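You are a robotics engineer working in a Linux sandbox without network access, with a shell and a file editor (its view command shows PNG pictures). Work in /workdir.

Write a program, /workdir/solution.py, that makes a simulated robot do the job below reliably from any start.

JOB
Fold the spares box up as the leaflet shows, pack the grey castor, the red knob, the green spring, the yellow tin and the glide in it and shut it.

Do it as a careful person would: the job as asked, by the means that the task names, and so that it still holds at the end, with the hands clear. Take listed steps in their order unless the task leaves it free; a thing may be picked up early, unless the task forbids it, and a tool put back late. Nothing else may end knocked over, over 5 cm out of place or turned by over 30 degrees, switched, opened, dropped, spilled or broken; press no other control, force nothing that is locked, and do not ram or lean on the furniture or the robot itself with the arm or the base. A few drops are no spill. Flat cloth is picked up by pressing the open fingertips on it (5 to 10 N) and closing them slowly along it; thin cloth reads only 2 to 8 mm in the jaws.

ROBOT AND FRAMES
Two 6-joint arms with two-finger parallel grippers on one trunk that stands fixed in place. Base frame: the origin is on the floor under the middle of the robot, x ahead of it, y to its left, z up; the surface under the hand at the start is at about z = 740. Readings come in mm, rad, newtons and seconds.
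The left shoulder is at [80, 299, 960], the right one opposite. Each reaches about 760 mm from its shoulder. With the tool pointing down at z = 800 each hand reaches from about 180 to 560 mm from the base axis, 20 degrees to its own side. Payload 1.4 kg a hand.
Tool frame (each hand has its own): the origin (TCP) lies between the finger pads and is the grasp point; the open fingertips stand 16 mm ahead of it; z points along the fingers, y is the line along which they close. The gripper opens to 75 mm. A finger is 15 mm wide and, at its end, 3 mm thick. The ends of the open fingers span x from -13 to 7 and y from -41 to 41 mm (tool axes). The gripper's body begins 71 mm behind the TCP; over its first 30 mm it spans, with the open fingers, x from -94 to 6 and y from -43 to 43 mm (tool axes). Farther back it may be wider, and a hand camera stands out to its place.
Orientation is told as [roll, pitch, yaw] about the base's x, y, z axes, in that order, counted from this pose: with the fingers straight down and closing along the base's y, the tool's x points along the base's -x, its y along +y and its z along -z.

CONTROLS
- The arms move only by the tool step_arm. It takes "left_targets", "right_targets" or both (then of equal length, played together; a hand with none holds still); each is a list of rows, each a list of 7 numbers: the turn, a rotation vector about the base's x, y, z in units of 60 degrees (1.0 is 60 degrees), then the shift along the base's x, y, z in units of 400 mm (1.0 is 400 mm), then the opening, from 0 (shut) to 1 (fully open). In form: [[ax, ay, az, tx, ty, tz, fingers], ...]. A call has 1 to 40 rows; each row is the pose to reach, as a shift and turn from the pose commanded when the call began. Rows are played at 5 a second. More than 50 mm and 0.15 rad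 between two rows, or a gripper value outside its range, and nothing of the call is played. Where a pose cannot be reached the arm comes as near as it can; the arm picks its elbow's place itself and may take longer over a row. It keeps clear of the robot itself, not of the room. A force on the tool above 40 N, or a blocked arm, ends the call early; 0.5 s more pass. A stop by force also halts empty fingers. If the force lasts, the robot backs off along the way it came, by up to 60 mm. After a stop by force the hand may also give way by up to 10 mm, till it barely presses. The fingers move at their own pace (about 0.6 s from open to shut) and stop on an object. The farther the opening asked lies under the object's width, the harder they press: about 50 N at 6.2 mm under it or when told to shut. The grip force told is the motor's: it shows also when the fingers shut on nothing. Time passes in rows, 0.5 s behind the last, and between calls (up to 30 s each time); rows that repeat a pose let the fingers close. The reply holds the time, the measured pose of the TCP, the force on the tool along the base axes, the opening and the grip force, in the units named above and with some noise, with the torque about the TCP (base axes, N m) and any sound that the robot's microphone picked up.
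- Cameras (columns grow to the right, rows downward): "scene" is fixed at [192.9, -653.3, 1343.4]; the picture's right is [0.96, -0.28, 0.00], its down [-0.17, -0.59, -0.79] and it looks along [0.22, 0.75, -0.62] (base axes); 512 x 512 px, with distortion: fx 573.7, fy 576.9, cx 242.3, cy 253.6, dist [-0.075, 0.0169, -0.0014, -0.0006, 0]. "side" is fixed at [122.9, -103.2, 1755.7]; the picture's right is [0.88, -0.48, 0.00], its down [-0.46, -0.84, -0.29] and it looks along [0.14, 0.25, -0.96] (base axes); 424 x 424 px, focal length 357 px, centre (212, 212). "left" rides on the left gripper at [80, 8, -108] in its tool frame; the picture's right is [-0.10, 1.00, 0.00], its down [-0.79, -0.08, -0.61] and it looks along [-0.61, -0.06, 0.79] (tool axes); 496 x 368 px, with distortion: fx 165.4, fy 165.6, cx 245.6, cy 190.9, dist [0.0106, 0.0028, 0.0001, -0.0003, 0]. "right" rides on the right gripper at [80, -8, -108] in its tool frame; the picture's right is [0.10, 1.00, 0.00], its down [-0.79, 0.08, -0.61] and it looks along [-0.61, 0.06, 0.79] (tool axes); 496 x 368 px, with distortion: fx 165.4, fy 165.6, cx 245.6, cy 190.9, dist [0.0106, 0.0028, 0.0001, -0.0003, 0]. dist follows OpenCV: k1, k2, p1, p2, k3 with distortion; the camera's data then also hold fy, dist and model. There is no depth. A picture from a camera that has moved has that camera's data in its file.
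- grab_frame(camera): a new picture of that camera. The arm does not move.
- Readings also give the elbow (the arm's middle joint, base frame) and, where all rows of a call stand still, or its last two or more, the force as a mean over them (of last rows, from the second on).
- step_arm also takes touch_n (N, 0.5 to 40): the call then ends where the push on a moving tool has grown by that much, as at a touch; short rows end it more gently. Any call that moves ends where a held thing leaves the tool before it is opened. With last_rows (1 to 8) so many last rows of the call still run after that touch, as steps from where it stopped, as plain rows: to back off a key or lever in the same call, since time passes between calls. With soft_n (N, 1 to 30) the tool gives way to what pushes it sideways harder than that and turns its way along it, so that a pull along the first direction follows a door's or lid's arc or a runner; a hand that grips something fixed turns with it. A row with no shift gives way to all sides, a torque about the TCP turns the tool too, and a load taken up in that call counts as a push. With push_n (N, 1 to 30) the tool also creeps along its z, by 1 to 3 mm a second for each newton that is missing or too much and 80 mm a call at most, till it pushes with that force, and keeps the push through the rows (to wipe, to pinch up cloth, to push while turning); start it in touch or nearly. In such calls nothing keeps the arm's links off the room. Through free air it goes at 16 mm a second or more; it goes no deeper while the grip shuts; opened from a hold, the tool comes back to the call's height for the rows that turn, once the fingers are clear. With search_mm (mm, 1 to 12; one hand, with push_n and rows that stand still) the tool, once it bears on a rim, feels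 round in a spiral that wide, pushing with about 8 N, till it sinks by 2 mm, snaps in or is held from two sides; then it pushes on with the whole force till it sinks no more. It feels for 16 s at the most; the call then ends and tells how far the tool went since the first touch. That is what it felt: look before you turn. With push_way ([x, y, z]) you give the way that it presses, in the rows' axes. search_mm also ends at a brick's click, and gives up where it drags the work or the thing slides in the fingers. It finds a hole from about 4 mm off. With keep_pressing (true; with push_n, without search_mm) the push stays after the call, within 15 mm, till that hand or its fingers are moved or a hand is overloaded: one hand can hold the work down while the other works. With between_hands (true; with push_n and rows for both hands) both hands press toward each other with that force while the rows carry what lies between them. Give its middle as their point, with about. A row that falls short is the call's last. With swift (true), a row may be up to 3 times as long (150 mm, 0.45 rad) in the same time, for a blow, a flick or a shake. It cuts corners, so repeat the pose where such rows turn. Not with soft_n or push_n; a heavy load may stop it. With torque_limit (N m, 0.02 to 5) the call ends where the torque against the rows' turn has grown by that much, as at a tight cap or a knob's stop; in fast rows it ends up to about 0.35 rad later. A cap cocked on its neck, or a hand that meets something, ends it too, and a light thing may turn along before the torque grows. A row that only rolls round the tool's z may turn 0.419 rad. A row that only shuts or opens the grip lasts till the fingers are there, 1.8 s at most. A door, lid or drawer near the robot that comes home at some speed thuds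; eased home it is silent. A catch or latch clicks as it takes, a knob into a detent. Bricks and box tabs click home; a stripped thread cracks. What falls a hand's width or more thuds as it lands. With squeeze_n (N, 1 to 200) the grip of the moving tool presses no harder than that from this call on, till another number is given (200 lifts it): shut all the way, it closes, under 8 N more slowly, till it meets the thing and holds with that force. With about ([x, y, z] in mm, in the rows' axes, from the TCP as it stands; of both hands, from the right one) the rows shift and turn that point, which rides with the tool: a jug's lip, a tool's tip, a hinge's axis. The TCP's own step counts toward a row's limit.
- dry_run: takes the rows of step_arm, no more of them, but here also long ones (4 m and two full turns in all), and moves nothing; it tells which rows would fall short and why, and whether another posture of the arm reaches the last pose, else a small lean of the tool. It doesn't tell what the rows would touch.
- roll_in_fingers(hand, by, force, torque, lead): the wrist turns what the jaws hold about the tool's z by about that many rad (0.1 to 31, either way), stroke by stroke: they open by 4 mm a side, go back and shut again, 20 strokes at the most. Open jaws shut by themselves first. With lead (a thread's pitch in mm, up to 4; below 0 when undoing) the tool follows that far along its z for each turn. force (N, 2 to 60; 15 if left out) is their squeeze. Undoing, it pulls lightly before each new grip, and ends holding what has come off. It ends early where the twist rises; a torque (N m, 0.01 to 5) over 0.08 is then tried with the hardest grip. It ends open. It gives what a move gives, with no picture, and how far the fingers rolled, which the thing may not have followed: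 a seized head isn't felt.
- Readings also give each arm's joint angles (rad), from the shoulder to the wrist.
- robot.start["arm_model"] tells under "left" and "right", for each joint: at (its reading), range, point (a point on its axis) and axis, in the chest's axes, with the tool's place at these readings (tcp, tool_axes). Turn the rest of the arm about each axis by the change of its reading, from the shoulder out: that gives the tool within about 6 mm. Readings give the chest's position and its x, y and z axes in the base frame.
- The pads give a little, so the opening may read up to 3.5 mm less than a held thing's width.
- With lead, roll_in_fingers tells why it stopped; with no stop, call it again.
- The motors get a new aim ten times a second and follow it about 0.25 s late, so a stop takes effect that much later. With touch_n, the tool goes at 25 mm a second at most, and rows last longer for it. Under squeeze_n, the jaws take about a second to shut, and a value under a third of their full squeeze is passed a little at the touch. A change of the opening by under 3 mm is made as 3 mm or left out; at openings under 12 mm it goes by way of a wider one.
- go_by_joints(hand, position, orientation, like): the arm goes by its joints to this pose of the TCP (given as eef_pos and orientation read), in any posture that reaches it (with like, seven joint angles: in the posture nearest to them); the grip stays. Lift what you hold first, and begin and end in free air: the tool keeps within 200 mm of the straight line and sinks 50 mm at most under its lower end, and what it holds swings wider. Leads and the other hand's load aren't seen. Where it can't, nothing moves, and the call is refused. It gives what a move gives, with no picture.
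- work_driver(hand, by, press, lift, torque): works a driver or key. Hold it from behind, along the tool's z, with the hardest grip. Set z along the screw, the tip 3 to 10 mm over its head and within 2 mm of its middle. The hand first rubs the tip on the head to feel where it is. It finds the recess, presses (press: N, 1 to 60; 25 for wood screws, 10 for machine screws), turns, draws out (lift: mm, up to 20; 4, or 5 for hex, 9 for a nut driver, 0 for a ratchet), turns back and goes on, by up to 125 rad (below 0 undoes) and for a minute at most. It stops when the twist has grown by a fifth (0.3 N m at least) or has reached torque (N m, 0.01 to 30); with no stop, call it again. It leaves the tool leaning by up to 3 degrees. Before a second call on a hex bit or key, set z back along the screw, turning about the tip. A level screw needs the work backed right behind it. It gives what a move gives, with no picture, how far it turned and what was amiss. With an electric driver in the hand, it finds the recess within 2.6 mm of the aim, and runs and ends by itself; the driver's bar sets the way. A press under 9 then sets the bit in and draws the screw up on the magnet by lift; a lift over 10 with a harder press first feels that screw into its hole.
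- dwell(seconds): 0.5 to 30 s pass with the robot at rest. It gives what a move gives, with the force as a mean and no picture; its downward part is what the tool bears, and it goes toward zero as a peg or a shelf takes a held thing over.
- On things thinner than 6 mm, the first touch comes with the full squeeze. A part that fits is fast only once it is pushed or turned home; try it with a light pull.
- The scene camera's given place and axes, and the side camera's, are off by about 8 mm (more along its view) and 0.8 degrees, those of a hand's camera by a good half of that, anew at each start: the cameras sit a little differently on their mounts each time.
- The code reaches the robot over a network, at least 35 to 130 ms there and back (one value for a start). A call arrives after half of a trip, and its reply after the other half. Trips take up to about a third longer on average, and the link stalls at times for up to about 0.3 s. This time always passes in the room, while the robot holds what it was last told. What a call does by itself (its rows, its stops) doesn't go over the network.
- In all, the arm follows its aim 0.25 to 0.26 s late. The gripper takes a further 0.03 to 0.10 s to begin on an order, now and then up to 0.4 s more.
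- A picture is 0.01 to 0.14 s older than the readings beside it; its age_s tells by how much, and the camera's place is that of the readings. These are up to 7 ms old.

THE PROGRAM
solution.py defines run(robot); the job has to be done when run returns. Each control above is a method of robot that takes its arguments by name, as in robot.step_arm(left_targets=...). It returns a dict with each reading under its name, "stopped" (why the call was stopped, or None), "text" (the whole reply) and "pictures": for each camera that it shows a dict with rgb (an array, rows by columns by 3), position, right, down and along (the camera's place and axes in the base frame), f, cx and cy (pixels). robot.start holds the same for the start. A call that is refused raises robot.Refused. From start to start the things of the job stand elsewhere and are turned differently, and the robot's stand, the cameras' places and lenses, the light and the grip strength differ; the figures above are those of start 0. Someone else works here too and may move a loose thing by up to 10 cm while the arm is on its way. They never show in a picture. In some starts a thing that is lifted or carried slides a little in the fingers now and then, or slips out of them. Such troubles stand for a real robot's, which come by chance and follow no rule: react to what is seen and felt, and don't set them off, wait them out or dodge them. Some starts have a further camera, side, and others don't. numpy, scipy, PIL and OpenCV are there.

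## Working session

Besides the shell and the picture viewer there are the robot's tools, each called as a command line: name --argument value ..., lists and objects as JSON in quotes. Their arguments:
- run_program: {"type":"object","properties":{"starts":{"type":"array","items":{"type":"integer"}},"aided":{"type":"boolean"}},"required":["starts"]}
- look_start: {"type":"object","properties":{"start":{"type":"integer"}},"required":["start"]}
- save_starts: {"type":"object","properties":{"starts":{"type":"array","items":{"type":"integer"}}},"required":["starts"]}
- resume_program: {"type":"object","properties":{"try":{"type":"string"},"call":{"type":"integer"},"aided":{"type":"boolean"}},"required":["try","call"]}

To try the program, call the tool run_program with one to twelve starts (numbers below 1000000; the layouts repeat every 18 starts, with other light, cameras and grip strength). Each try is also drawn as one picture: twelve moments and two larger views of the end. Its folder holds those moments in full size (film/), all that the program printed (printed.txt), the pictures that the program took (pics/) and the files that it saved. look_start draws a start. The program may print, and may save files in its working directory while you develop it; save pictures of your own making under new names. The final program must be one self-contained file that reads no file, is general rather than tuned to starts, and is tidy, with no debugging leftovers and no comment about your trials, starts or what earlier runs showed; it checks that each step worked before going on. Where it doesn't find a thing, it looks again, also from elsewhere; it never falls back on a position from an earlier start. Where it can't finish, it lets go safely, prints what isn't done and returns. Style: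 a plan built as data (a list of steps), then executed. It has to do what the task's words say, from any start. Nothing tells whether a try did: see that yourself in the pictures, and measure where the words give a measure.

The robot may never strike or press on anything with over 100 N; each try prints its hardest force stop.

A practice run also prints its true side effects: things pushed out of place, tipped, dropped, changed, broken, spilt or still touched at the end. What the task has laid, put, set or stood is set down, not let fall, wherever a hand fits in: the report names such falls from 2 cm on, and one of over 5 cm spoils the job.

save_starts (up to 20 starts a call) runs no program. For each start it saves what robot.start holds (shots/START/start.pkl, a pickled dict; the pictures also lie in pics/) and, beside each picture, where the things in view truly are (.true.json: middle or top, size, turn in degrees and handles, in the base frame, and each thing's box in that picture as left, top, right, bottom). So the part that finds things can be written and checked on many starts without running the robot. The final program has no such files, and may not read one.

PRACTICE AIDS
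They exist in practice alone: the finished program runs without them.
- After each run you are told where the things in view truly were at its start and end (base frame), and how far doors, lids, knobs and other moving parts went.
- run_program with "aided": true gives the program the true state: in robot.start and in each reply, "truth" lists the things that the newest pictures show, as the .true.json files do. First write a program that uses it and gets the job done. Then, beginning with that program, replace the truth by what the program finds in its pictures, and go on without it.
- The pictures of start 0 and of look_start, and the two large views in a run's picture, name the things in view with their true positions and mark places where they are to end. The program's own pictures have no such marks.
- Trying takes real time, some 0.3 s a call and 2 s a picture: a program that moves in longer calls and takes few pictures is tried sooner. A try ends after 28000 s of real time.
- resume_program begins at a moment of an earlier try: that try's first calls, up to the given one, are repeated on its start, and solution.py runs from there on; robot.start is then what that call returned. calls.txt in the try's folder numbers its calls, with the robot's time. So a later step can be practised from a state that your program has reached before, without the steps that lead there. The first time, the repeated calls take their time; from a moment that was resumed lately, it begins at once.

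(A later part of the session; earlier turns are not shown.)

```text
truly, at the start (base frame, mm): spares box middle [379.0, -30.0, 741.0], turned -9.0 degrees; grey castor middle [250.0, -300.0, 760.0], turned -85.0 degrees; spares box inside top [379.0, -29.0, 743.0], turned -9.0 degrees; red knob middle [244.0, -422.0, 756.0], turned 60.0 degrees; green spring middle [480.0, -285.0, 753.0], turned -114.0 degrees; yellow tin middle [268.0, 298.0, 751.0], turned 123.0 degrees; glide middle [410.0, 393.0, 760.0], turned 107.0 degrees; spares box left back ear middle [273.0, 90.0, 741.0], turned to 0.0 degrees (shut 90.0, open 0.0); spares box inner wall middle [353.0, -191.0, 741.0], turned to -0.0 degrees (shut 90.0, open 0.0); spares box left side middle [257.0, -11.0, 741.0], turned to 0.0 degrees (shut 90.0, open 0.0); spares box wall top middle [358.0, -162.0, 741.0], turned to -0.0 degrees (shut 90.0, open 0.0); grey castor wheels middle [227.0, -302.0, 760.0], turned to -0.0 degrees (shut 0.0, open 360.0); spares box front wall middle [362.0, -132.0, 741.0], turned to -0.0 degrees (shut 90.0, open 0.0); spares box back wall middle [395.0, 72.0, 741.0], turned to -0.0 degrees (shut 90.0, open 0.0); spares box left front ear middle [241.0, -113.0, 741.0], turned to -0.0 degrees (shut 90.0, open 0.0); spares box left lid wing middle [300.0, 189.0, 741.0], turned to 0.0 degrees (shut 90.0, open 0.0)
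truly, at the end (base frame, mm): spares box middle [396.0, -57.0, 741.0], turned 7.0 degrees; grey castor middle [335.0, -24.0, 763.0], turned 43.0 degrees; spares box inside top [396.0, -56.0, 743.0], turned 7.0 degrees; red knob middle [399.0, -85.0, 759.0], turned 25.0 degrees; green spring middle [447.0, -80.0, 756.0], turned 97.0 degrees; yellow tin middle [425.0, -19.0, 754.0], turned -100.0 degrees; glide middle [344.0, -91.0, 763.0], turned -15.0 degrees; spares box lid flap middle [370.0, 145.0, 906.0], turned to 56.4 degrees (shut 90.0, open 0.0); spares box inner wall middle [411.0, -170.0, 780.0], turned to 63.7 degrees (shut 90.0, open 0.0); spares box wall top middle [413.0, -186.0, 757.0], turned to 53.8 degrees (shut 90.0, open 0.0); spares box left front ear middle [338.0, -140.0, 769.0], turned to 87.4 degrees (shut 90.0, open 0.0); spares box lid middle [375.0, 105.0, 831.0], turned to 8.3 degrees (shut 90.0, open 0.0); spares box left lid wing middle [286.0, 80.0, 846.0], turned to 92.8 degrees (shut 90.0, open 0.0); spares box front wall middle [409.0, -159.0, 748.0], turned to 13.4 degrees (shut 90.0, open 0.0); spares box right lid wing middle [468.0, 104.0, 846.0], turned to 89.5 degrees (shut 90.0, open 0.0); spares box left side middle [300.0, -70.0, 768.0], turned to 88.7 degrees (shut 90.0, open 0.0)
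truly, parts that move: spares box left back ear turns from 90 (shut) to 0 (open) degrees: 0 at the start, -78.2 to 162.7 on the way, 88.6 at the end; spares box inner wall turns from 90 (shut) to 0 (open) degrees: -0 at the start, -0.3 to 110.9 on the way, 63.7 at the end; spares box left side turns from 90 (shut) to 0 (open) degrees: 0 at the start, 0 to 161.2 on the way, 88.7 at the end; spares box wall top turns from 90 (shut) to 0 (open) degrees: -0 at the start, -0 to 97.8 on the way, 53.8 at the end; grey castor wheels turns from 0 (shut) to 360 (open) degrees: -0 at the start, -0 to 2.5 on the way, 2.3 at the end; spares box front wall turns from 90 (shut) to 0 (open) degrees: -0 at the start, -0.1 to 90.5 on the way, 13.4 at the end; spares box back wall turns from 90 (shut) to 0 (open) degrees: -0 at the start, -3.3 to 57.4 on the way, 41 at the end; spares box left front ear turns from 90 (shut) to 0 (open) degrees: -0 at the start, -78.3 to 162.4 on the way, 87.4 at the end
failed at 4 raise the front and roll the inner wall in till its tabs click
time up at 12

start 41: the program ran to its end; ended at 2047 s after 904 calls; force stops 1, the hardest at 40 N; side effects: none; picture: runs/067_start41/film.png
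truly, at the start (base frame, mm): spares box middle [323.0, -19.0, 741.0], turned -24.0 degrees; grey castor middle [250.0, -300.0, 760.0], turned -85.0 degrees; spares box inside top [324.0, -18.0, 743.0], turned -24.0 degrees; red knob middle [461.0, -288.0, 756.0], turned 29.0 degrees; green spring middle [491.0, -110.0, 753.0], turned 142.0 degrees; yellow tin middle [203.0, 360.0, 751.0], turned -122.0 degrees; glide middle [280.0, 314.0, 760.0], turned 41.0 degrees; spares box right front ear middle [393.0, -163.0, 741.0], turned to -0.0 degrees (shut 90.0, open 0.0); spares box inner wall middle [256.0, -167.0, 741.0], turned to -0.0 degrees (shut 90.0, open 0.0); spares box wall top middle [268.0, -141.0, 741.0], turned to -0.0 degrees (shut 90.0, open 0.0); spares box front wall middle [281.0, -113.0, 741.0], turned to -0.0 degrees (shut 90.0, open 0.0); spares box right side middle [435.0, -70.0, 741.0], turned to 0.0 degrees (shut 90.0, open 0.0); spares box left back ear middle [253.0, 125.0, 741.0], turned to 0.0 degrees (shut 90.0, open 0.0); grey castor wheels middle [227.0, -302.0, 760.0], turned to -0.0 degrees (shut 0.0, open 360.0); spares box left lid wing middle [305.0, 213.0, 741.0], turned to 0.0 degrees (shut 90.0, open 0.0); spares box back wall middle [366.0, 75.0, 741.0], turned to -0.0 degrees (shut 90.0, open 0.0)
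truly, at the end (base frame, mm): spares box middle [395.0, -20.0, 741.0], turned -6.0 degrees; grey castor middle [452.0, 6.0, 763.0], turned -68.0 degrees; spares box inside top [395.0, -18.0, 743.0], turned -6.0 degrees; red knob middle [516.0, -348.0, 756.0], turned 3.0 degrees; green spring middle [350.0, -364.0, 753.0], turned 135.0 degrees; yellow tin middle [203.0, 360.0, 751.0], turned -122.0 degrees; glide middle [309.0, 416.0, 760.0], turned -150.0 degrees; spares box lid flap middle [420.0, 213.0, 854.0], turned to 66.0 degrees (shut 90.0, open 0.0); spares box left lid wing middle [311.0, 168.0, 802.0], turned to 53.4 degrees (shut 90.0, open 0.0); spares box lid middle [415.0, 164.0, 787.0], turned to 38.8 degrees (shut 90.0, open 0.0); spares box wall top middle [387.0, -93.0, 795.0], turned to 86.1 degrees (shut 90.0, open 0.0); spares box front wall middle [387.0, -96.0, 768.0], turned to 89.5 degrees (shut 90.0, open 0.0); spares box right lid wing middle [505.0, 144.0, 805.0], turned to 89.9 degrees (shut 90.0, open 0.0); spares box inner wall middle [387.0, -89.0, 769.0], turned to 93.1 degrees (shut 90.0, open 0.0); spares box right front ear middle [454.0, -100.0, 769.0], turned to 89.6 degrees (shut 90.0, open 0.0); spares box left back ear middle [336.0, 62.0, 768.0], turned to 87.5 degrees (shut 90.0, open 0.0)
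truly, parts that move: spares box right front ear turns from 90 (shut) to 0 (open) degrees: -0 at the start, -77.7 to 156.9 on the way, 89.6 at the end; spares box inner wall turns from 90 (shut) to 0 (open) degrees: -0 at the start, -0.9 to 110.3 on the way, 93.1 at the end; spares box wall top turns from 90 (shut) to 0 (open) degrees: -0 at the start, -0 to 98.1 on the way, 86.1 at the end; spares box front wall turns from 90 (shut) to 0 (open) degrees: -0 at the start, -0.1 to 90.5 on the way, 89.5 at the end; spares box right side turns from 90 (shut) to 0 (open) degrees: 0 at the start, 0 to 161.1 on the way, 89 at the end; spares box left back ear turns from 90 (shut) to 0 (open) degrees: 0 at the start, -75.5 to 162.2 on the way, 87.5 at the end; grey castor wheels turns from 0 (shut) to 360 (open) degrees: -0 at the start, -0 to 1.6 on the way, 1.6 at the end; spares box left lid wing turns from 90 (shut) to 0 (open) degrees: 0 at the start, 0 to 78 on the way, 53.4 at the end
failed at 5 fold the wings up
failed at 7 raise the back wall
time up at 8

start 42: the program ran to its end; ended at 2079 s after 962 calls; force stops 0; side effects: none; picture: runs/067_start42/film.png
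truly, at the start (base frame, mm): spares box middle [499.0, -163.0, 741.0], turned -2.0 degrees; grey castor middle [400.0, -400.0, 760.0], turned -85.0 degrees; spares box inside top [499.0, -161.0, 743.0], turned -2.0 degrees; red knob middle [696.0, -206.0, 756.0], turned 164.0 degrees; green spring middle [550.0, -446.0, 753.0], turned -159.0 degrees; yellow tin middle [391.0, 208.0, 751.0], turned -20.0 degrees; glide middle [525.0, 245.0, 760.0], turned -133.0 degrees; spares box left front ear middle [373.0, -261.0, 741.0], turned to -0.0 degrees (shut 90.0, open 0.0); grey castor wheels middle [377.0, -402.0, 760.0], turned to -0.0 degrees (shut 0.0, open 360.0); spares box left lid wing middle [393.0, 45.0, 741.0], turned to 0.0 degrees (shut 90.0, open 0.0); spares box left side middle [376.0, -159.0, 741.0], turned to 0.0 degrees (shut 90.0, open 0.0); spares box left back ear middle [379.0, -56.0, 741.0], turned to 0.0 degrees (shut 90.0, open 0.0); spares box front wall middle [496.0, -266.0, 741.0], turned to -0.0 degrees (shut 90.0, open 0.0); spares box wall top middle [495.0, -296.0, 741.0], turned to -0.0 degrees (shut 90.0, open 0.0); spares box inner wall middle [494.0, -325.0, 741.0], turned to -0.0 degrees (shut 90.0, open 0.0); spares box lid middle [505.0, 39.0, 741.0], turned to 0.0 degrees (shut 90.0, open 0.0)
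truly, at the end (base frame, mm): spares box middle [363.0, -182.0, 741.0], turned 19.0 degrees; grey castor middle [306.0, -202.0, 763.0], turned 94.0 degrees; spares box inside top [362.0, -180.0, 743.0], turned 19.0 degrees; red knob middle [371.0, -206.0, 759.0], turned -85.0 degrees; green spring middle [424.0, -195.0, 756.0], turned 75.0 degrees; yellow tin middle [390.0, -157.0, 754.0], turned 102.0 degrees; glide middle [317.0, -241.0, 763.0], turned -45.0 degrees; spares box wall top middle [387.0, -251.0, 795.0], turned to 83.6 degrees (shut 90.0, open 0.0); spares box front wall middle [388.0, -254.0, 768.0], turned to 89.5 degrees (shut 90.0, open 0.0); spares box inner wall middle [386.0, -247.0, 769.0], turned to 95.6 degrees (shut 90.0, open 0.0); spares box left side middle [271.0, -214.0, 768.0], turned to 88.8 degrees (shut 90.0, open 0.0); grey castor wheels middle [329.0, -201.0, 763.0], turned to -43.6 degrees (shut 0.0, open 360.0); spares box left back ear middle [276.0, -141.0, 769.0], turned to 101.8 degrees (shut 90.0, open 0.0); spares box right side middle [454.0, -149.0, 768.0], turned to 88.8 degrees (shut 90.0, open 0.0); spares box left lid wing middle [225.0, -66.0, 824.0], turned to 91.8 degrees (shut 90.0, open 0.0); spares box right back ear middle [405.0, -96.0, 769.0], turned to 103.2 degrees (shut 90.0, open 0.0)
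truly, parts that move: spares box left front ear turns from 90 (shut) to 0 (open) degrees: -0 at the start, -73.2 to 160.7 on the way, 89.9 at the end; grey castor wheels turns from 0 (shut) to 360 (open) degrees: -0 at the start, -43.6 to 0.1 on the way, -43.6 at the end; spares box left lid wing turns from 90 (shut) to 0 (open) degrees: 0 at the start, 0 to 172 on the way, 91.8 at the end; spares box left side turns from 90 (shut) to 0 (open) degrees: 0 at the start, 0 to 159.7 on the way, 88.8 at the end; spares box left back ear turns from 90 (shut) to 0 (open) degrees: 0 at the start, -73.1 to 161.8 on the way, 101.8 at the end; spares box front wall turns from 90 (shut) to 0 (open) degrees: -0 at the start, -0.1 to 90.6 on the way, 89.5 at the end; spares box wall top turns from 90 (shut) to 0 (open) degrees: -0 at the start, -0 to 96.5 on the way, 83.6 at the end; spares box inner wall turns from 90 (shut) to 0 (open) degrees: -0 at the start, -0.1 to 110.1 on the way, 95.6 at the end
failed at 7 raise the back wall
time up at 13

start 43: the program ran to its end; ended at 2063 s after 989 calls; force stops 2, the hardest at 40 N; side effects: none; picture: runs/067_start43/film.png
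truly, at the start (base frame, mm): spares box middle [409.0, -158.0, 741.0], turned -7.0 degrees; grey castor middle [300.0, -400.0, 760.0], turned -85.0 degrees; spares box inside top [409.0, -156.0, 743.0], turned -7.0 degrees; red knob middle [562.0, -416.0, 756.0], turned -128.0 degrees; green spring middle [490.0, -424.0, 753.0], turned 130.0 degrees; yellow tin middle [308.0, 204.0, 751.0], turned 78.0 degrees; glide middle [447.0, 243.0, 760.0], turned 64.0 degrees; grey castor wheels middle [277.0, -402.0, 760.0], turned to -0.0 degrees (shut 0.0, open 360.0); spares box inner wall middle [390.0, -319.0, 741.0], turned to -0.0 degrees (shut 90.0, open 0.0); spares box left back ear middle [299.0, -42.0, 741.0], turned to 0.0 degrees (shut 90.0, open 0.0); spares box left lid wing middle [322.0, 58.0, 741.0], turned to 0.0 degrees (shut 90.0, open 0.0); spares box wall top middle [393.0, -290.0, 741.0], turned to -0.0 degrees (shut 90.0, open 0.0); spares box front wall middle [397.0, -261.0, 741.0], turned to -0.0 degrees (shut 90.0, open 0.0); spares box left front ear middle [275.0, -245.0, 741.0], turned to -0.0 degrees (shut 90.0, open 0.0); spares box left side middle [287.0, -143.0, 741.0], turned to 0.0 degrees (shut 90.0, open 0.0); spares box lid middle [433.0, 42.0, 741.0], turned to 0.0 degrees (shut 90.0, open 0.0)
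truly, at the end (base frame, mm): spares box middle [357.0, -153.0, 741.0], turned 3.0 degrees; grey castor middle [318.0, -157.0, 763.0], turned 172.0 degrees; spares box inside top [357.0, -151.0, 743.0], turned 3.0 degrees; red knob middle [357.0, -184.0, 759.0], turned -6.0 degrees; green spring middle [410.0, -181.0, 756.0], turned 91.0 degrees; yellow tin middle [389.0, -142.0, 754.0], turned -55.0 degrees; glide middle [301.0, -175.0, 763.0], turned -131.0 degrees; spares box wall top middle [360.0, -227.0, 795.0], turned to 81.6 degrees (shut 90.0, open 0.0); spares box front wall middle [360.0, -230.0, 768.0], turned to 89.5 degrees (shut 90.0, open 0.0); spares box inner wall middle [360.0, -223.0, 769.0], turned to 97.6 degrees (shut 90.0, open 0.0); spares box left side middle [260.0, -158.0, 768.0], turned to 88.7 degrees (shut 90.0, open 0.0); grey castor wheels middle [321.0, -134.0, 763.0], turned to -7.8 degrees (shut 0.0, open 360.0); spares box right side middle [454.0, -148.0, 768.0], turned to 88.7 degrees (shut 90.0, open 0.0); spares box left back ear middle [285.0, -90.0, 769.0], turned to 103.5 degrees (shut 90.0, open 0.0); spares box right back ear middle [422.0, -84.0, 769.0], turned to 103.5 degrees (shut 90.0, open 0.0); spares box lid flap middle [347.0, 35.0, 892.0], turned to 57.4 degrees (shut 90.0, open 0.0)
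truly, parts that move: grey castor wheels turns from 0 (shut) to 360 (open) degrees: -0 at the start, -11 to -0 on the way, -7.8 at the end; spares box inner wall turns from 90 (shut) to 0 (open) degrees: -0 at the start, -0.6 to 112.2 on the way, 97.6 at the end; spares box left back ear turns from 90 (shut) to 0 (open) degrees: 0 at the start, -76.6 to 172 on the way, 103.5 at the end; spares box left lid wing turns from 90 (shut) to 0 (open) degrees: 0 at the start, 0 to 172 on the way, 89.4 at the end; spares box wall top turns from 90 (shut) to 0 (open) degrees: -0 at the start, -0 to 97.9 on the way, 81.6 at the end; spares box front wall turns from 90 (shut) to 0 (open) degrees: -0 at the start, -0.1 to 90.6 on the way, 89.5 at the end; spares box left front ear turns from 90 (shut) to 0 (open) degrees: -0 at the start, -76.6 to 162.3 on the way, 89.9 at the end; spares box left side turns from 90 (shut) to 0 (open) degrees: 0 at the start, 0 to 160.8 on the way, 88.7 at the end
failed at 7 raise the back wall
time up at 13

start 45: the program ran to its end; ended at 2035 s after 945 calls; force stops 0; side effects: none; picture: runs/067_start45/film.png
truly, at the start (base frame, mm): spares box middle [378.0, -168.0, 741.0], turned 4.0 degrees; grey castor middle [300.0, -400.0, 760.0], turned -85.0 degrees; spares box inside top [378.0, -166.0, 743.0], turned 4.0 degrees; red knob middle [467.0, -464.0, 756.0], turned 51.0 degrees; green spring middle [485.0, -385.0, 753.0], turned 165.0 degrees; yellow tin middle [252.0, 238.0, 751.0], turned -111.0 degrees; glide middle [535.0, 230.0, 760.0], turned 148.0 degrees; grey castor wheels middle [277.0, -402.0, 760.0], turned to -0.0 degrees (shut 0.0, open 360.0); spares box wall top middle [387.0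, -301.0, 741.0], turned to -0.0 degrees (shut 90.0, open 0.0); spares box inner wall middle [389.0, -330.0, 741.0], turned to -0.0 degrees (shut 90.0, open 0.0); spares box left front ear middle [262.0, -279.0, 741.0], turned to -0.0 degrees (shut 90.0, open 0.0); spares box front wall middle [385.0, -271.0, 741.0], turned to -0.0 degrees (shut 90.0, open 0.0); spares box left side middle [255.0, -176.0, 741.0], turned to 0.0 degrees (shut 90.0, open 0.0); spares box lid flap middle [357.0, 126.0, 741.0], turned to 0.0 degrees (shut 90.0, open 0.0); spares box right front ear middle [507.0, -262.0, 741.0], turned to -0.0 degrees (shut 90.0, open 0.0); spares box right side middle [501.0, -159.0, 741.0], turned to 0.0 degrees (shut 90.0, open 0.0)
truly, at the end (base frame, mm): spares box middle [382.0, -162.0, 741.0], turned 26.0 degrees; grey castor middle [419.0, -140.0, 763.0], turned -79.0 degrees; spares box inside top [381.0, -161.0, 743.0], turned 26.0 degrees; red knob middle [384.0, -191.0, 759.0], turned 159.0 degrees; green spring middle [333.0, -181.0, 756.0], turned 110.0 degrees; yellow tin middle [404.0, 364.0, 751.0], turned 164.0 degrees; glide middle [444.0, -171.0, 763.0], turned -78.0 degrees; spares box wall top middle [414.0, -228.0, 795.0], turned to 86.7 degrees (shut 90.0, open 0.0); spares box left side middle [295.0, -205.0, 768.0], turned to 89.0 degrees (shut 90.0, open 0.0); spares box front wall middle [415.0, -231.0, 768.0], turned to 89.5 degrees (shut 90.0, open 0.0); spares box inner wall middle [412.0, -225.0, 769.0], turned to 92.5 degrees (shut 90.0, open 0.0); spares box left lid wing middle [254.0, -110.0, 830.0], turned to 91.1 degrees (shut 90.0, open 0.0); spares box left back ear middle [291.0, -133.0, 768.0], turned to 103.2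 degrees (shut 90.0, open 0.0); grey castor wheels middle [397.0, -144.0, 763.0], turned to 23.7 degrees (shut 0.0, open 360.0); spares box lid flap middle [338.0, -73.0, 908.0], turned to 62.1 degrees (shut 90.0, open 0.0); spares box lid middle [327.0, -51.0, 828.0], turned to 76.8 degrees (shut 90.0, open 0.0)
truly, parts that move: grey castor wheels turns from 0 (shut) to 360 (open) degrees: -0 at the start, -17.9 to 23.7 on the way, 23.7 at the end; spares box wall top turns from 90 (shut) to 0 (open) degrees: -0 at the start, -0 to 98.2 on the way, 86.7 at the end; spares box inner wall turns from 90 (shut) to 0 (open) degrees: -0 at the start, -0.1 to 109.9 on the way, 92.5 at the end; spares box left front ear turns from 90 (shut) to 0 (open) degrees: -0 at the start, -77 to 162.4 on the way, 89.6 at the end; spares box front wall turns from 90 (shut) to 0 (open) degrees: -0 at the start, -0.1 to 90.5 on the way, 89.5 at the end; spares box left side turns from 90 (shut) to 0 (open) degrees: 0 at the start, 0 to 160.9 on the way, 89 at the end; spares box lid flap turns from 90 (shut) to 0 (open) degrees: 0 at the start, 0 to 121.9 on the way, 62.1 at the end; spares box right front ear turns from 90 (shut) to 0 (open) degrees: -0 at the start, -54.3 to 161.5 on the way, 89.6 at the end
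failed at 7 raise the back wall
failed at 11 pack the yellow tin
time up at 13

start 46: the program ran to its end; ended at 1948 s after 952 calls; force stops 0; side effects: none; picture: runs/067_start46/film.png
truly, at the start (base frame, mm): spares box middle [323.0, -126.0, 741.0], turned -28.0 degrees; grey castor middle [250.0, -400.0, 760.0], turned -85.0 degrees; spares box inside top [324.0, -125.0, 743.0], turned -28.0 degrees; red knob middle [483.0, -357.0, 756.0], turned 10.0 degrees; green spring middle [420.0, -428.0, 753.0], turned -57.0 degrees; yellow tin middle [321.0, 231.0, 751.0], turned -59.0 degrees; glide middle [473.0, 258.0, 760.0], turned -170.0 degrees; spares box left back ear middle [262.0, 22.0, 741.0], turned to 0.0 degrees (shut 90.0, open 0.0); spares box left side middle [214.0, -69.0, 741.0], turned to 0.0 degrees (shut 90.0, open 0.0); spares box back wall middle [371.0, -35.0, 741.0], turned to -0.0 degrees (shut 90.0, open 0.0); spares box left lid wing middle [319.0, 107.0, 741.0], turned to 0.0 degrees (shut 90.0, open 0.0); spares box right front ear middle [385.0, -274.0, 741.0], turned to -0.0 degrees (shut 90.0, open 0.0); spares box inner wall middle [248.0, -270.0, 741.0], turned to -0.0 degrees (shut 90.0, open 0.0); spares box wall top middle [262.0, -244.0, 741.0], turned to -0.0 degrees (shut 90.0, open 0.0); spares box front wall middle [275.0, -218.0, 741.0], turned to -0.0 degrees (shut 90.0, open 0.0); grey castor wheels middle [227.0, -402.0, 760.0], turned to -0.0 degrees (shut 0.0, open 360.0)
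truly, at the end (base frame, mm): spares box middle [404.0, -46.0, 741.0], turned 0.0 degrees; grey castor middle [452.0, -16.0, 763.0], turned -65.0 degrees; spares box inside top [404.0, -44.0, 743.0], turned 0.0 degrees; red knob middle [385.0, -73.0, 759.0], turned 46.0 degrees; green spring middle [343.0, -46.0, 756.0], turned -90.0 degrees; yellow tin middle [253.0, 368.0, 751.0], turned 111.0 degrees; glide middle [517.0, 409.0, 760.0], turned -180.0 degrees; spares box lid flap middle [402.0, 222.0, 824.0], turned to 59.2 degrees (shut 90.0, open 0.0); spares box left lid wing middle [311.0, 146.0, 801.0], turned to 92.7 degrees (shut 90.0, open 0.0); spares box inner wall middle [404.0, -159.0, 780.0], turned to 64.2 degrees (shut 90.0, open 0.0); spares box wall top middle [404.0, -175.0, 757.0], turned to 54.1 degrees (shut 90.0, open 0.0); spares box lid middle [402.0, 149.0, 780.0], turned to -1.0 degrees (shut 90.0, open 0.0); spares box left front ear middle [332.0, -120.0, 772.0], turned to 88.3 degrees (shut 90.0, open 0.0); spares box front wall middle [404.0, -148.0, 748.0], turned to 13.5 degrees (shut 90.0, open 0.0); spares box right lid wing middle [494.0, 147.0, 801.0], turned to 91.6 degrees (shut 90.0, open 0.0); spares box right front ear middle [482.0, -120.0, 777.0], turned to 86.8 degrees (shut 90.0, open 0.0)
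truly, parts that move: spares box left back ear turns from 90 (shut) to 0 (open) degrees: 0 at the start, -42.8 to 162.6 on the way, 88 at the end; spares box left side turns from 90 (shut) to 0 (open) degrees: 0 at the start, 0 to 150.4 on the way, 80.8 at the end; spares box back wall turns from 90 (shut) to 0 (open) degrees: -0 at the start, -0.9 to 56.9 on the way, 18.8 at the end; spares box left lid wing turns from 90 (shut) to 0 (open) degrees: 0 at the start, 0 to 172 on the way, 92.7 at the end; spares box right front ear turns from 90 (shut) to 0 (open) degrees: -0 at the start, -77 to 158.9 on the way, 86.8 at the end; spares box inner wall turns from 90 (shut) to 0 (open) degrees: -0 at the start, -0 to 111 on the way, 64.2 at the end; spares box wall top turns from 90 (shut) to 0 (open) degrees: -0 at the start, -0 to 98 on the way, 54.1 at the end; spares box front wall turns from 90 (shut) to 0 (open) degrees: -0 at the start, -0.1 to 90.5 on the way, 13.5 at the end
failed at 4 raise the front and roll the inner wall in till its tabs click
failed at 7 raise the back wall
time up at 10

start 49: the program ran to its end; ended at 1844 s after 902 calls; force stops 0; side effects: none; picture: runs/067_start49/film.png
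truly, at the start (base frame, mm): spares box middle [447.0, -7.0, 741.0], turned -8.0 degrees; grey castor middle [350.0, -300.0, 760.0], turned -85.0 degrees; spares box inside top [447.0, -6.0, 743.0], turned -8.0 degrees; red knob middle [505.0, -276.0, 756.0], turned -177.0 degrees; green spring middle [330.0, -375.0, 753.0], turned -130.0 degrees; yellow tin middle [299.0, 302.0, 751.0], turned 9.0 degrees; glide middle [272.0, 389.0, 760.0], turned 79.0 degrees; spares box left back ear middle [340.0, 112.0, 741.0], turned to 0.0 degrees (shut 90.0, open 0.0); spares box left side middle [325.0, 11.0, 741.0], turned to 0.0 degrees (shut 90.0, open 0.0); spares box back wall middle [462.0, 95.0, 741.0], turned to -0.0 degrees (shut 90.0, open 0.0); spares box left lid wing middle [366.0, 211.0, 741.0], turned to 0.0 degrees (shut 90.0, open 0.0); spares box left front ear middle [310.0, -91.0, 741.0], turned to -0.0 degrees (shut 90.0, open 0.0); spares box lid middle [477.0, 192.0, 741.0], turned to 0.0 degrees (shut 90.0, open 0.0); spares box wall top middle [427.0, -139.0, 741.0], turned to -0.0 degrees (shut 90.0, open 0.0); spares box inner wall middle [423.0, -168.0, 741.0], turned to -0.0 degrees (shut 90.0, open 0.0); spares box front wall middle [432.0, -110.0, 741.0], turned to -0.0 degrees (shut 90.0, open 0.0)
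truly, at the end (base frame, mm): spares box middle [384.0, -159.0, 741.0], turned 24.0 degrees; grey castor middle [324.0, -177.0, 763.0], turned 127.0 degrees; spares box inside top [384.0, -157.0, 743.0], turned 24.0 degrees; red knob middle [388.0, -187.0, 759.0], turned -30.0 degrees; green spring middle [431.0, -159.0, 756.0], turned 93.0 degrees; yellow tin middle [398.0, -126.0, 754.0], turned 172.0 degrees; glide middle [342.0, -209.0, 763.0], turned 37.0 degrees; spares box wall top middle [414.0, -226.0, 795.0], turned to 85.3 degrees (shut 90.0, open 0.0); spares box left side middle [296.0, -198.0, 768.0], turned to 88.9 degrees (shut 90.0, open 0.0); spares box front wall middle [415.0, -229.0, 768.0], turned to 89.5 degrees (shut 90.0, open 0.0); spares box inner wall middle [412.0, -223.0, 769.0], turned to 93.9 degrees (shut 90.0, open 0.0); grey castor wheels middle [342.0, -164.0, 763.0], turned to -65.1 degrees (shut 0.0, open 360.0); spares box left lid wing middle [261.0, -108.0, 831.0], turned to 89.7 degrees (shut 90.0, open 0.0); spares box right front ear middle [476.0, -199.0, 769.0], turned to 89.9 degrees (shut 90.0, open 0.0); spares box left back ear middle [295.0, -126.0, 769.0], turned to 103.5 degrees (shut 90.0, open 0.0); spares box lid flap middle [348.0, -77.0, 913.0], turned to 49.3 degrees (shut 90.0, open 0.0)
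truly, parts that move: spares box left back ear turns from 90 (shut) to 0 (open) degrees: 0 at the start, -78.1 to 172 on the way, 103.5 at the end; spares box left side turns from 90 (shut) to 0 (open) degrees: 0 at the start, 0 to 161.1 on the way, 88.9 at the end; spares box back wall turns from 90 (shut) to 0 (open) degrees: -0 at the start, -0.4 to 42.1 on the way, 20.1 at the end; spares box left lid wing turns from 90 (shut) to 0 (open) degrees: 0 at the start, 0 to 172 on the way, 89.7 at the end; spares box left front ear turns from 90 (shut) to 0 (open) degrees: -0 at the start, -78.2 to 162.2 on the way, 89.9 at the end; spares box lid turns from 90 (shut) to 0 (open) degrees: 0 at the start, -0.2 to 127.1 on the way, 77.8 at the end; spares box wall top turns from 90 (shut) to 0 (open) degrees: -0 at the start, -0 to 98.1 on the way, 85.3 at the end; spares box inner wall turns from 90 (shut) to 0 (open) degrees: -0 at the start, -0.3 to 110.3 on the way, 93.9 at the end
failed at 7 raise the back wall
time up at 13

start 50: the program ran to its end; ended at 1819 s after 890 calls; force stops 0; side effects: none; picture: runs/067_start50/film.png
truly, at the start (base frame, mm): spares box middle [268.0, 21.0, 741.0], turned -162.0 degrees; grey castor middle [250.0, -400.0, 760.0], turned -85.0 degrees; spares box inside top [269.0, 20.0, 743.0], turned -162.0 degrees; red knob middle [434.0, -331.0, 756.0], turned -102.0 degrees; green spring middle [317.0, -380.0, 753.0], turned -16.0 degrees; yellow tin middle [531.0, 150.0, 751.0], turned -129.0 degrees; glide middle [439.0, 222.0, 760.0], turned -160.0 degrees; spares box lid flap middle [360.0, -259.0, 741.0], turned to 0.0 degrees (shut 90.0, open 0.0); spares box lid middle [331.0, -170.0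, 741.0], turned to 0.0 degrees (shut 90.0, open 0.0); spares box right lid wing middle [225.0, -208.0, 741.0], turned to 0.0 degrees (shut 90.0, open 0.0); grey castor wheels middle [227.0, -402.0, 760.0], turned to -0.0 degrees (shut 0.0, open 360.0); spares box inner wall middle [218.0, 176.0, 741.0], turned to -0.0 degrees (shut 90.0, open 0.0); spares box back wall middle [300.0, -77.0, 741.0], turned to -0.0 degrees (shut 90.0, open 0.0); spares box left lid wing middle [438.0, -138.0, 741.0], turned to 0.0 degrees (shut 90.0, open 0.0); spares box left front ear middle [353.0, 157.0, 741.0], turned to -0.0 degrees (shut 90.0, open 0.0); spares box right back ear middle [183.0, -114.0, 741.0], turned to 0.0 degrees (shut 90.0, open 0.0)
truly, at the end (base frame, mm): spares box middle [356.0, 107.0, 741.0], turned 153.0 degrees; grey castor middle [292.0, 106.0, 763.0], turned 89.0 degrees; spares box inside top [355.0, 106.0, 743.0], turned 153.0 degrees; red knob middle [365.0, 135.0, 759.0], turned -45.0 degrees; green spring middle [417.0, 111.0, 756.0], turned 62.0 degrees; yellow tin middle [370.0, 60.0, 754.0], turned 73.0 degrees; glide middle [316.0, 158.0, 763.0], turned 149.0 degrees; spares box wall top middle [390.0, 172.0, 795.0], turned to 89.6 degrees (shut 90.0, open 0.0); spares box front wall middle [392.0, 175.0, 768.0], turned to 89.5 degrees (shut 90.0, open 0.0); spares box right side middle [271.0, 151.0, 768.0], turned to 90.7 degrees (shut 90.0, open 0.0); spares box inner wall middle [388.0, 169.0, 768.0], turned to 89.6 degrees (shut 90.0, open 0.0); grey castor wheels middle [314.0, 106.0, 763.0], turned to 15.0 degrees (shut 0.0, open 360.0); spares box lid flap middle [272.0, -55.0, 901.0], turned to 65.2 degrees (shut 90.0, open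 0.0); spares box left lid wing middle [371.0, -65.0, 833.0], turned to 88.8 degrees (shut 90.0, open 0.0); spares box right back ear middle [263.0, 72.0, 768.0], turned to 87.8 degrees (shut 90.0, open 0.0); spares box lid middle [282.0, -36.0, 821.0], turned to 43.1 degrees (shut 90.0, open 0.0)
truly, parts that move: spares box lid flap turns from 90 (shut) to 0 (open) degrees: 0 at the start, 0 to 114.3 on the way, 65.2 at the end; spares box lid turns from 90 (shut) to 0 (open) degrees: 0 at the start, -1 to 88.1 on the way, 43.1 at the end; spares box right lid wing turns from 90 (shut) to 0 (open) degrees: 0 at the start, 0 to 172 on the way, 90 at the end; grey castor wheels turns from 0 (shut) to 360 (open) degrees: -0 at the start, -0.6 to 15 on the way, 15 at the end; spares box inner wall turns from 90 (shut) to 0 (open) degrees: -0 at the start, -0.3 to 109.9 on the way, 89.6 at the end; spares box back wall turns from 90 (shut) to 0 (open) degrees: -0 at the start, -0.4 to 90.5 on the way, 18.1 at the end; spares box left lid wing turns from 90 (shut) to 0 (open) degrees: 0 at the start, 0 to 172 on the way, 88.8 at the end; spares box left front ear turns from 90 (shut) to 0 (open) degrees: -0 at the start, -74.2 to 161.7 on the way, 89.6 at the end
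failed at 13 shut the lid

start 52: the program ran to its end; ended at 2042 s after 999 calls; force stops 1, the hardest at 40 N; side effects: none; picture: runs/067_start52/film.png
truly, at the start (base frame, mm): spares box middle [466.0, -51.0, 741.0], turned -11.0 degrees; grey castor middle [400.0, -300.0, 760.0], turned -85.0 degrees; spares box inside top [466.0, -49.0, 743.0], turned -11.0 degrees; red knob middle [651.0, -110.0, 756.0], turned -63.0 degrees; green spring middle [583.0, -326.0, 753.0], turned -16.0 degrees; yellow tin middle [384.0, 265.0, 751.0], turned -85.0 degrees; glide middle [417.0, 354.0, 760.0], turned 125.0 degrees; grey castor wheels middle [377.0, -302.0, 760.0], turned to -0.0 degrees (shut 0.0, open 360.0); spares box left front ear middle [325.0, -128.0, 741.0], turned to -0.0 degrees (shut 90.0, open 0.0); spares box inner wall middle [434.0, -210.0, 741.0], turned to -0.0 degrees (shut 90.0, open 0.0); spares box wall top middle [439.0, -182.0, 741.0], turned to -0.0 degrees (shut 90.0, open 0.0); spares box front wall middle [445.0, -152.0, 741.0], turned to -0.0 degrees (shut 90.0, open 0.0); spares box left side middle [345.0, -27.0, 741.0], turned to 0.0 degrees (shut 90.0, open 0.0); spares box left back ear middle [365.0, 74.0, 741.0], turned to 0.0 degrees (shut 90.0, open 0.0); spares box right front ear middle [566.0, -176.0, 741.0], turned to -0.0 degrees (shut 90.0, open 0.0); spares box left lid wing middle [396.0, 171.0, 741.0], turned to 0.0 degrees (shut 90.0, open 0.0)
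truly, at the end (base frame, mm): spares box middle [392.0, -16.0, 741.0], turned 7.0 degrees; grey castor middle [400.0, -300.0, 760.0], turned -85.0 degrees; spares box inside top [392.0, -14.0, 743.0], turned 7.0 degrees; red knob middle [395.0, -41.0, 759.0], turned -135.0 degrees; green spring middle [583.0, -326.0, 753.0], turned -16.0 degrees; yellow tin middle [318.0, 404.0, 751.0], turned 66.0 degrees; glide middle [437.0, 421.0, 760.0], turned 90.0 degrees; spares box lid flap middle [361.0, 250.0, 825.0], turned to 43.3 degrees (shut 90.0, open 0.0); grey castor wheels middle [377.0, -302.0, 760.0], turned to -0.0 degrees (shut 0.0, open 360.0); spares box left lid wing middle [279.0, 162.0, 794.0], turned to 89.6 degrees (shut 90.0, open 0.0); spares box lid middle [370.0, 178.0, 775.0], turned to 21.0 degrees (shut 90.0, open 0.0); spares box right lid wing middle [462.0, 183.0, 794.0], turned to 89.9 degrees (shut 90.0, open 0.0); spares box wall top middle [400.0, -89.0, 795.0], turned to 83.1 degrees (shut 90.0, open 0.0); spares box front wall middle [401.0, -92.0, 768.0], turned to 89.5 degrees (shut 90.0, open 0.0); spares box inner wall middle [400.0, -85.0, 769.0], turned to 96.1 degrees (shut 90.0, open 0.0); spares box back wall middle [380.0, 87.0, 743.0], turned to 3.6 degrees (shut 90.0, open 0.0)
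truly, parts that move: grey castor wheels turns from 0 (shut) to 360 (open) degrees: -0 at the start, -0 to -0 on the way, -0 at the end; spares box left front ear turns from 90 (shut) to 0 (open) degrees: -0 at the start, -64.2 to 157.1 on the way, 89.6 at the end; spares box inner wall turns from 90 (shut) to 0 (open) degrees: -0 at the start, -0 to 111.3 on the way, 96.1 at the end; spares box wall top turns from 90 (shut) to 0 (open) degrees: -0 at the start, -0 to 98.1 on the way, 83.1 at the end; spares box front wall turns from 90 (shut) to 0 (open) degrees: -0 at the start, -0.1 to 90.6 on the way, 89.5 at the end; spares box left side turns from 90 (shut) to 0 (open) degrees: 0 at the start, 0 to 157.7 on the way, 89 at the end; spares box left back ear turns from 90 (shut) to 0 (open) degrees: 0 at the start, -64.2 to 162.3 on the way, 87.6 at the end; spares box right front ear turns from 90 (shut) to 0 (open) degrees: -0 at the start, -39 to 160.8 on the way, 89.9 at the end
failed at 7 raise the back wall
failed at 8 pack the grey castor
time up at 9
```

```bash
cd /workdir; for d in runs/067*; do echo $d $(grep -c TROUBLE $d/log.txt) $(grep -E '=====' $d/log.txt | awk '{print $3":"$(NF-1)}' | sed 's/t=//' | tr '\n' ' ') $(grep -E 'FAILED|TIMEUP' $d/log.txt | tr '\n' ' '); done
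```

```text
runs/067_start36 5 0:0 1:45 2:458 3:492 4:694 5:763 6:1429 7:1515 8:1778 641 FAILED 901 TIMEUP
runs/067_start37 8 0:0 1:47 2:411 3:440 4:690 5:758 6:1019 7:1092 8:1196 9:1766 10:1798 11:1847 12:1882 13:1916 769 FAILED 967 TIMEUP
runs/067_start38 5 0:0 1:81 2:312 3:342 4:636 5:706 6:931 7:1057 8:1151 9:1291 10:1319 11:1371 12:1404 13:1435 917 FAILED
runs/067_start39 3 0:0 1:47 2:328 3:357 4:606 5:1193 6:1457 7:1536 8:1677 9:1807 10:1835 11:1889 12:1921 630 FAILED 971 TIMEUP
runs/067_start41 1 0:0 1:45 2:388 3:449 4:658 5:728 6:1397 7:1470 8:1974 635 FAILED 868 FAILED 896 TIMEUP
runs/067_start42 2 0:0 1:77 2:515 3:557 4:800 5:872 6:1164 7:1239 8:1686 9:1726 10:1753 11:1809 12:1841 13:1870 771 FAILED 954 TIMEUP
runs/067_start43 4 0:0 1:45 2:337 3:373 4:645 5:790 6:1058 7:1132 8:1600 9:1642 10:1670 11:1697 12:1728 13:1753 748 FAILED 981 TIMEUP
runs/067_start45 7 0:0 1:44 2:462 3:498 4:747 5:825 6:1087 7:1166 8:1503 9:1535 10:1564 11:1616 12:1872 13:1898 682 FAILED 851 FAILED 937 TIMEUP
runs/067_start46 8 0:0 1:80 2:388 3:426 4:608 5:1151 6:1444 7:1525 8:1802 9:1834 10:1885 596 FAILED 876 FAILED 944 TIMEUP
runs/067_start49 0 0:0 1:46 2:382 3:416 4:623 5:692 6:984 7:1066 8:1447 9:1486 10:1515 11:1567 12:1598 13:1633 686 FAILED 894 TIMEUP
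runs/067_start50 5 0:0 1:44 2:357 3:386 4:626 5:700 6:948 7:1025 8:1115 9:1175 10:1204 11:1242 12:1274 13:1299 882 FAILED
runs/067_start52 8 0:0 1:46 2:380 3:421 4:664 5:878 6:1227 7:1306 8:1618 9:2005 769 FAILED 978 FAILED 991 TIMEUP
```

```bash
cd /workdir; ls; wc -l src/*.py; cat tmp/L.sh; cat tmp/K.sh; cat tmp/s.py; cat tmp/pic.py; cat tmp/ed.py
```

```text
dev
pics
runs
shots
solution.py
src
start0
tmp
   216 src/a_base.py
   234 src/b_arm.py
   261 src/c_sight.py
   280 src/d_plan.py
   313 src/e_find.py
   416 src/e_move.py
   317 src/f_fold.py
   137 src/g_lid.py
   219 src/h_job.py
  2393 total
#!/bin/bash
# L.sh RUN [from-pattern]
for d in /workdir/runs/$1*; do echo "## $(basename $d)"; sed -n "/${2:-= 1 }/,\$p" $d/log.txt | sed "s/'//g;s/  */ /g;s/\[ /[/g;s/\.\]/]/g;s/\. / /g;s/fit True/fit/;s/ d \[-\?0[.0-9]* -\?0[.0-9]* -\?0[.0-9]*\]//" | cut -c1-${3:-170}; done
#!/bin/bash
# K.sh RUN from to width : key lines
bash /workdir/tmp/L.sh $1 "= $2 " 400 | sed "/===== $3 /q" | grep -v -E '^[0-9]+ (view|fit \[|slide \[.*plan|score|load|plan_c|choose set|room 1 |[0-9]+ s[0-9])' | sed -E 's/ [0-9.]+s$//; s/\[[a-z_]+:[0-9]+,.*\]$//; s/the commanded pose.*//; s/ real=.*//' | cut -c1-${4:-140}
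import sys,glob,cv2,numpy as np
# s.py RUN:s886,v12+RUN2:... width cols  (files by prefix+number)
ims=[]
for spec in sys.argv[1].split('+'):
  run,ids=spec.split(':');d=glob.glob(f'/workdir/runs/{run}*')[0]
  for i in ids.split(','):
    f=glob.glob(f'{d}/{i[0]}{int(i[1:]):03d}.jpg')
    if not f: print('missing',run,i);continue
    im=cv2.imread(f[0]);w=int(sys.argv[2]);im=cv2.resize(im,(w,int(w*368/496)),interpolation=cv2.INTER_AREA)
    cv2.putText(im,run[-2:]+' '+i,(5,18),0,.6,(0,0,255),2);ims.append(im)
c=int(sys.argv[3])
while len(ims)%c: ims.append(0*ims[0])
cv2.imwrite('/workdir/tmp/m.jpg',np.vstack([np.hstack(ims[i:i+c]) for i in range(0,len(ims),c)]))
import sys;sys.path.insert(0,'/workdir/dev')
from harness import *
import json
from PIL import Image
def picture(run,call):
    d=glob.glob(f'/workdir/runs/{run}*')[0]
    grabs=[int(l.split()[0]) for l in open(d+'/calls.txt') if 'grab_frame' in l]
    fs=sorted(glob.glob(d+'/pics/*.png'),key=lambda f:int(os.path.basename(f).split('_')[0]));fs=[f for f in fs if not os.path.basename(f).startswith('000')]
    assert len(fs)==len(grabs),(len(fs),len(grabs))
    f=fs[grabs.index(call)];p=json.load(open(f[:-3]+'json'));p['rgb']=np.array(Image.open(f))[...,:3];p['cam']=f.split('_')[-1][:-4];return p
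def state(run,call):
    d=glob.glob(f'/workdir/runs/{run}*')[0]
    ns=sorted(int(os.path.basename(f)[5:-4]) for f in glob.glob(d+'/state*.pkl'));n=max([k for k in ns if k<=call and k>0] or [ns[1]])
    J=Dev.resume(None,run,n);J.echo='only';return J
def lens_of(J,run,call):
    p=picture(run,call);arm=[a for a in J.arms if a.name==p['cam']][0]
    lens=Lens(p,J.gains[arm],arm);arm.told=lens.pose@inverse(MOUNT[arm.name]);arm.push=np.zeros(6);lens.bent=arm.bent_joints();lens.pose=J.belief.camera(lens,J.belief.x)
    lens.hide(J.shapes(arm,arm.joints(arm.pose()),75)[0],RADII,SHELF);lens.n=call
    return lens
def sub(p,*pairs):
    p='/workdir/src/'+p if '/' not in p else '/workdir/'+p
    s=open(p).read()
    for a,b in zip(pairs[::2],pairs[1::2]):
        assert a in s,(p,a)
        s=s.replace(a,b)
    open(p,'w').write(s)
def between(p,a,b,new):
    p='/workdir/src/'+p if '/' not in p else '/workdir/'+p
    s=open(p).read();i=s.index(a);j=s.index(b,i) if b else len(s)
    open(p,'w').write(s[:i]+new+s[j:])
```

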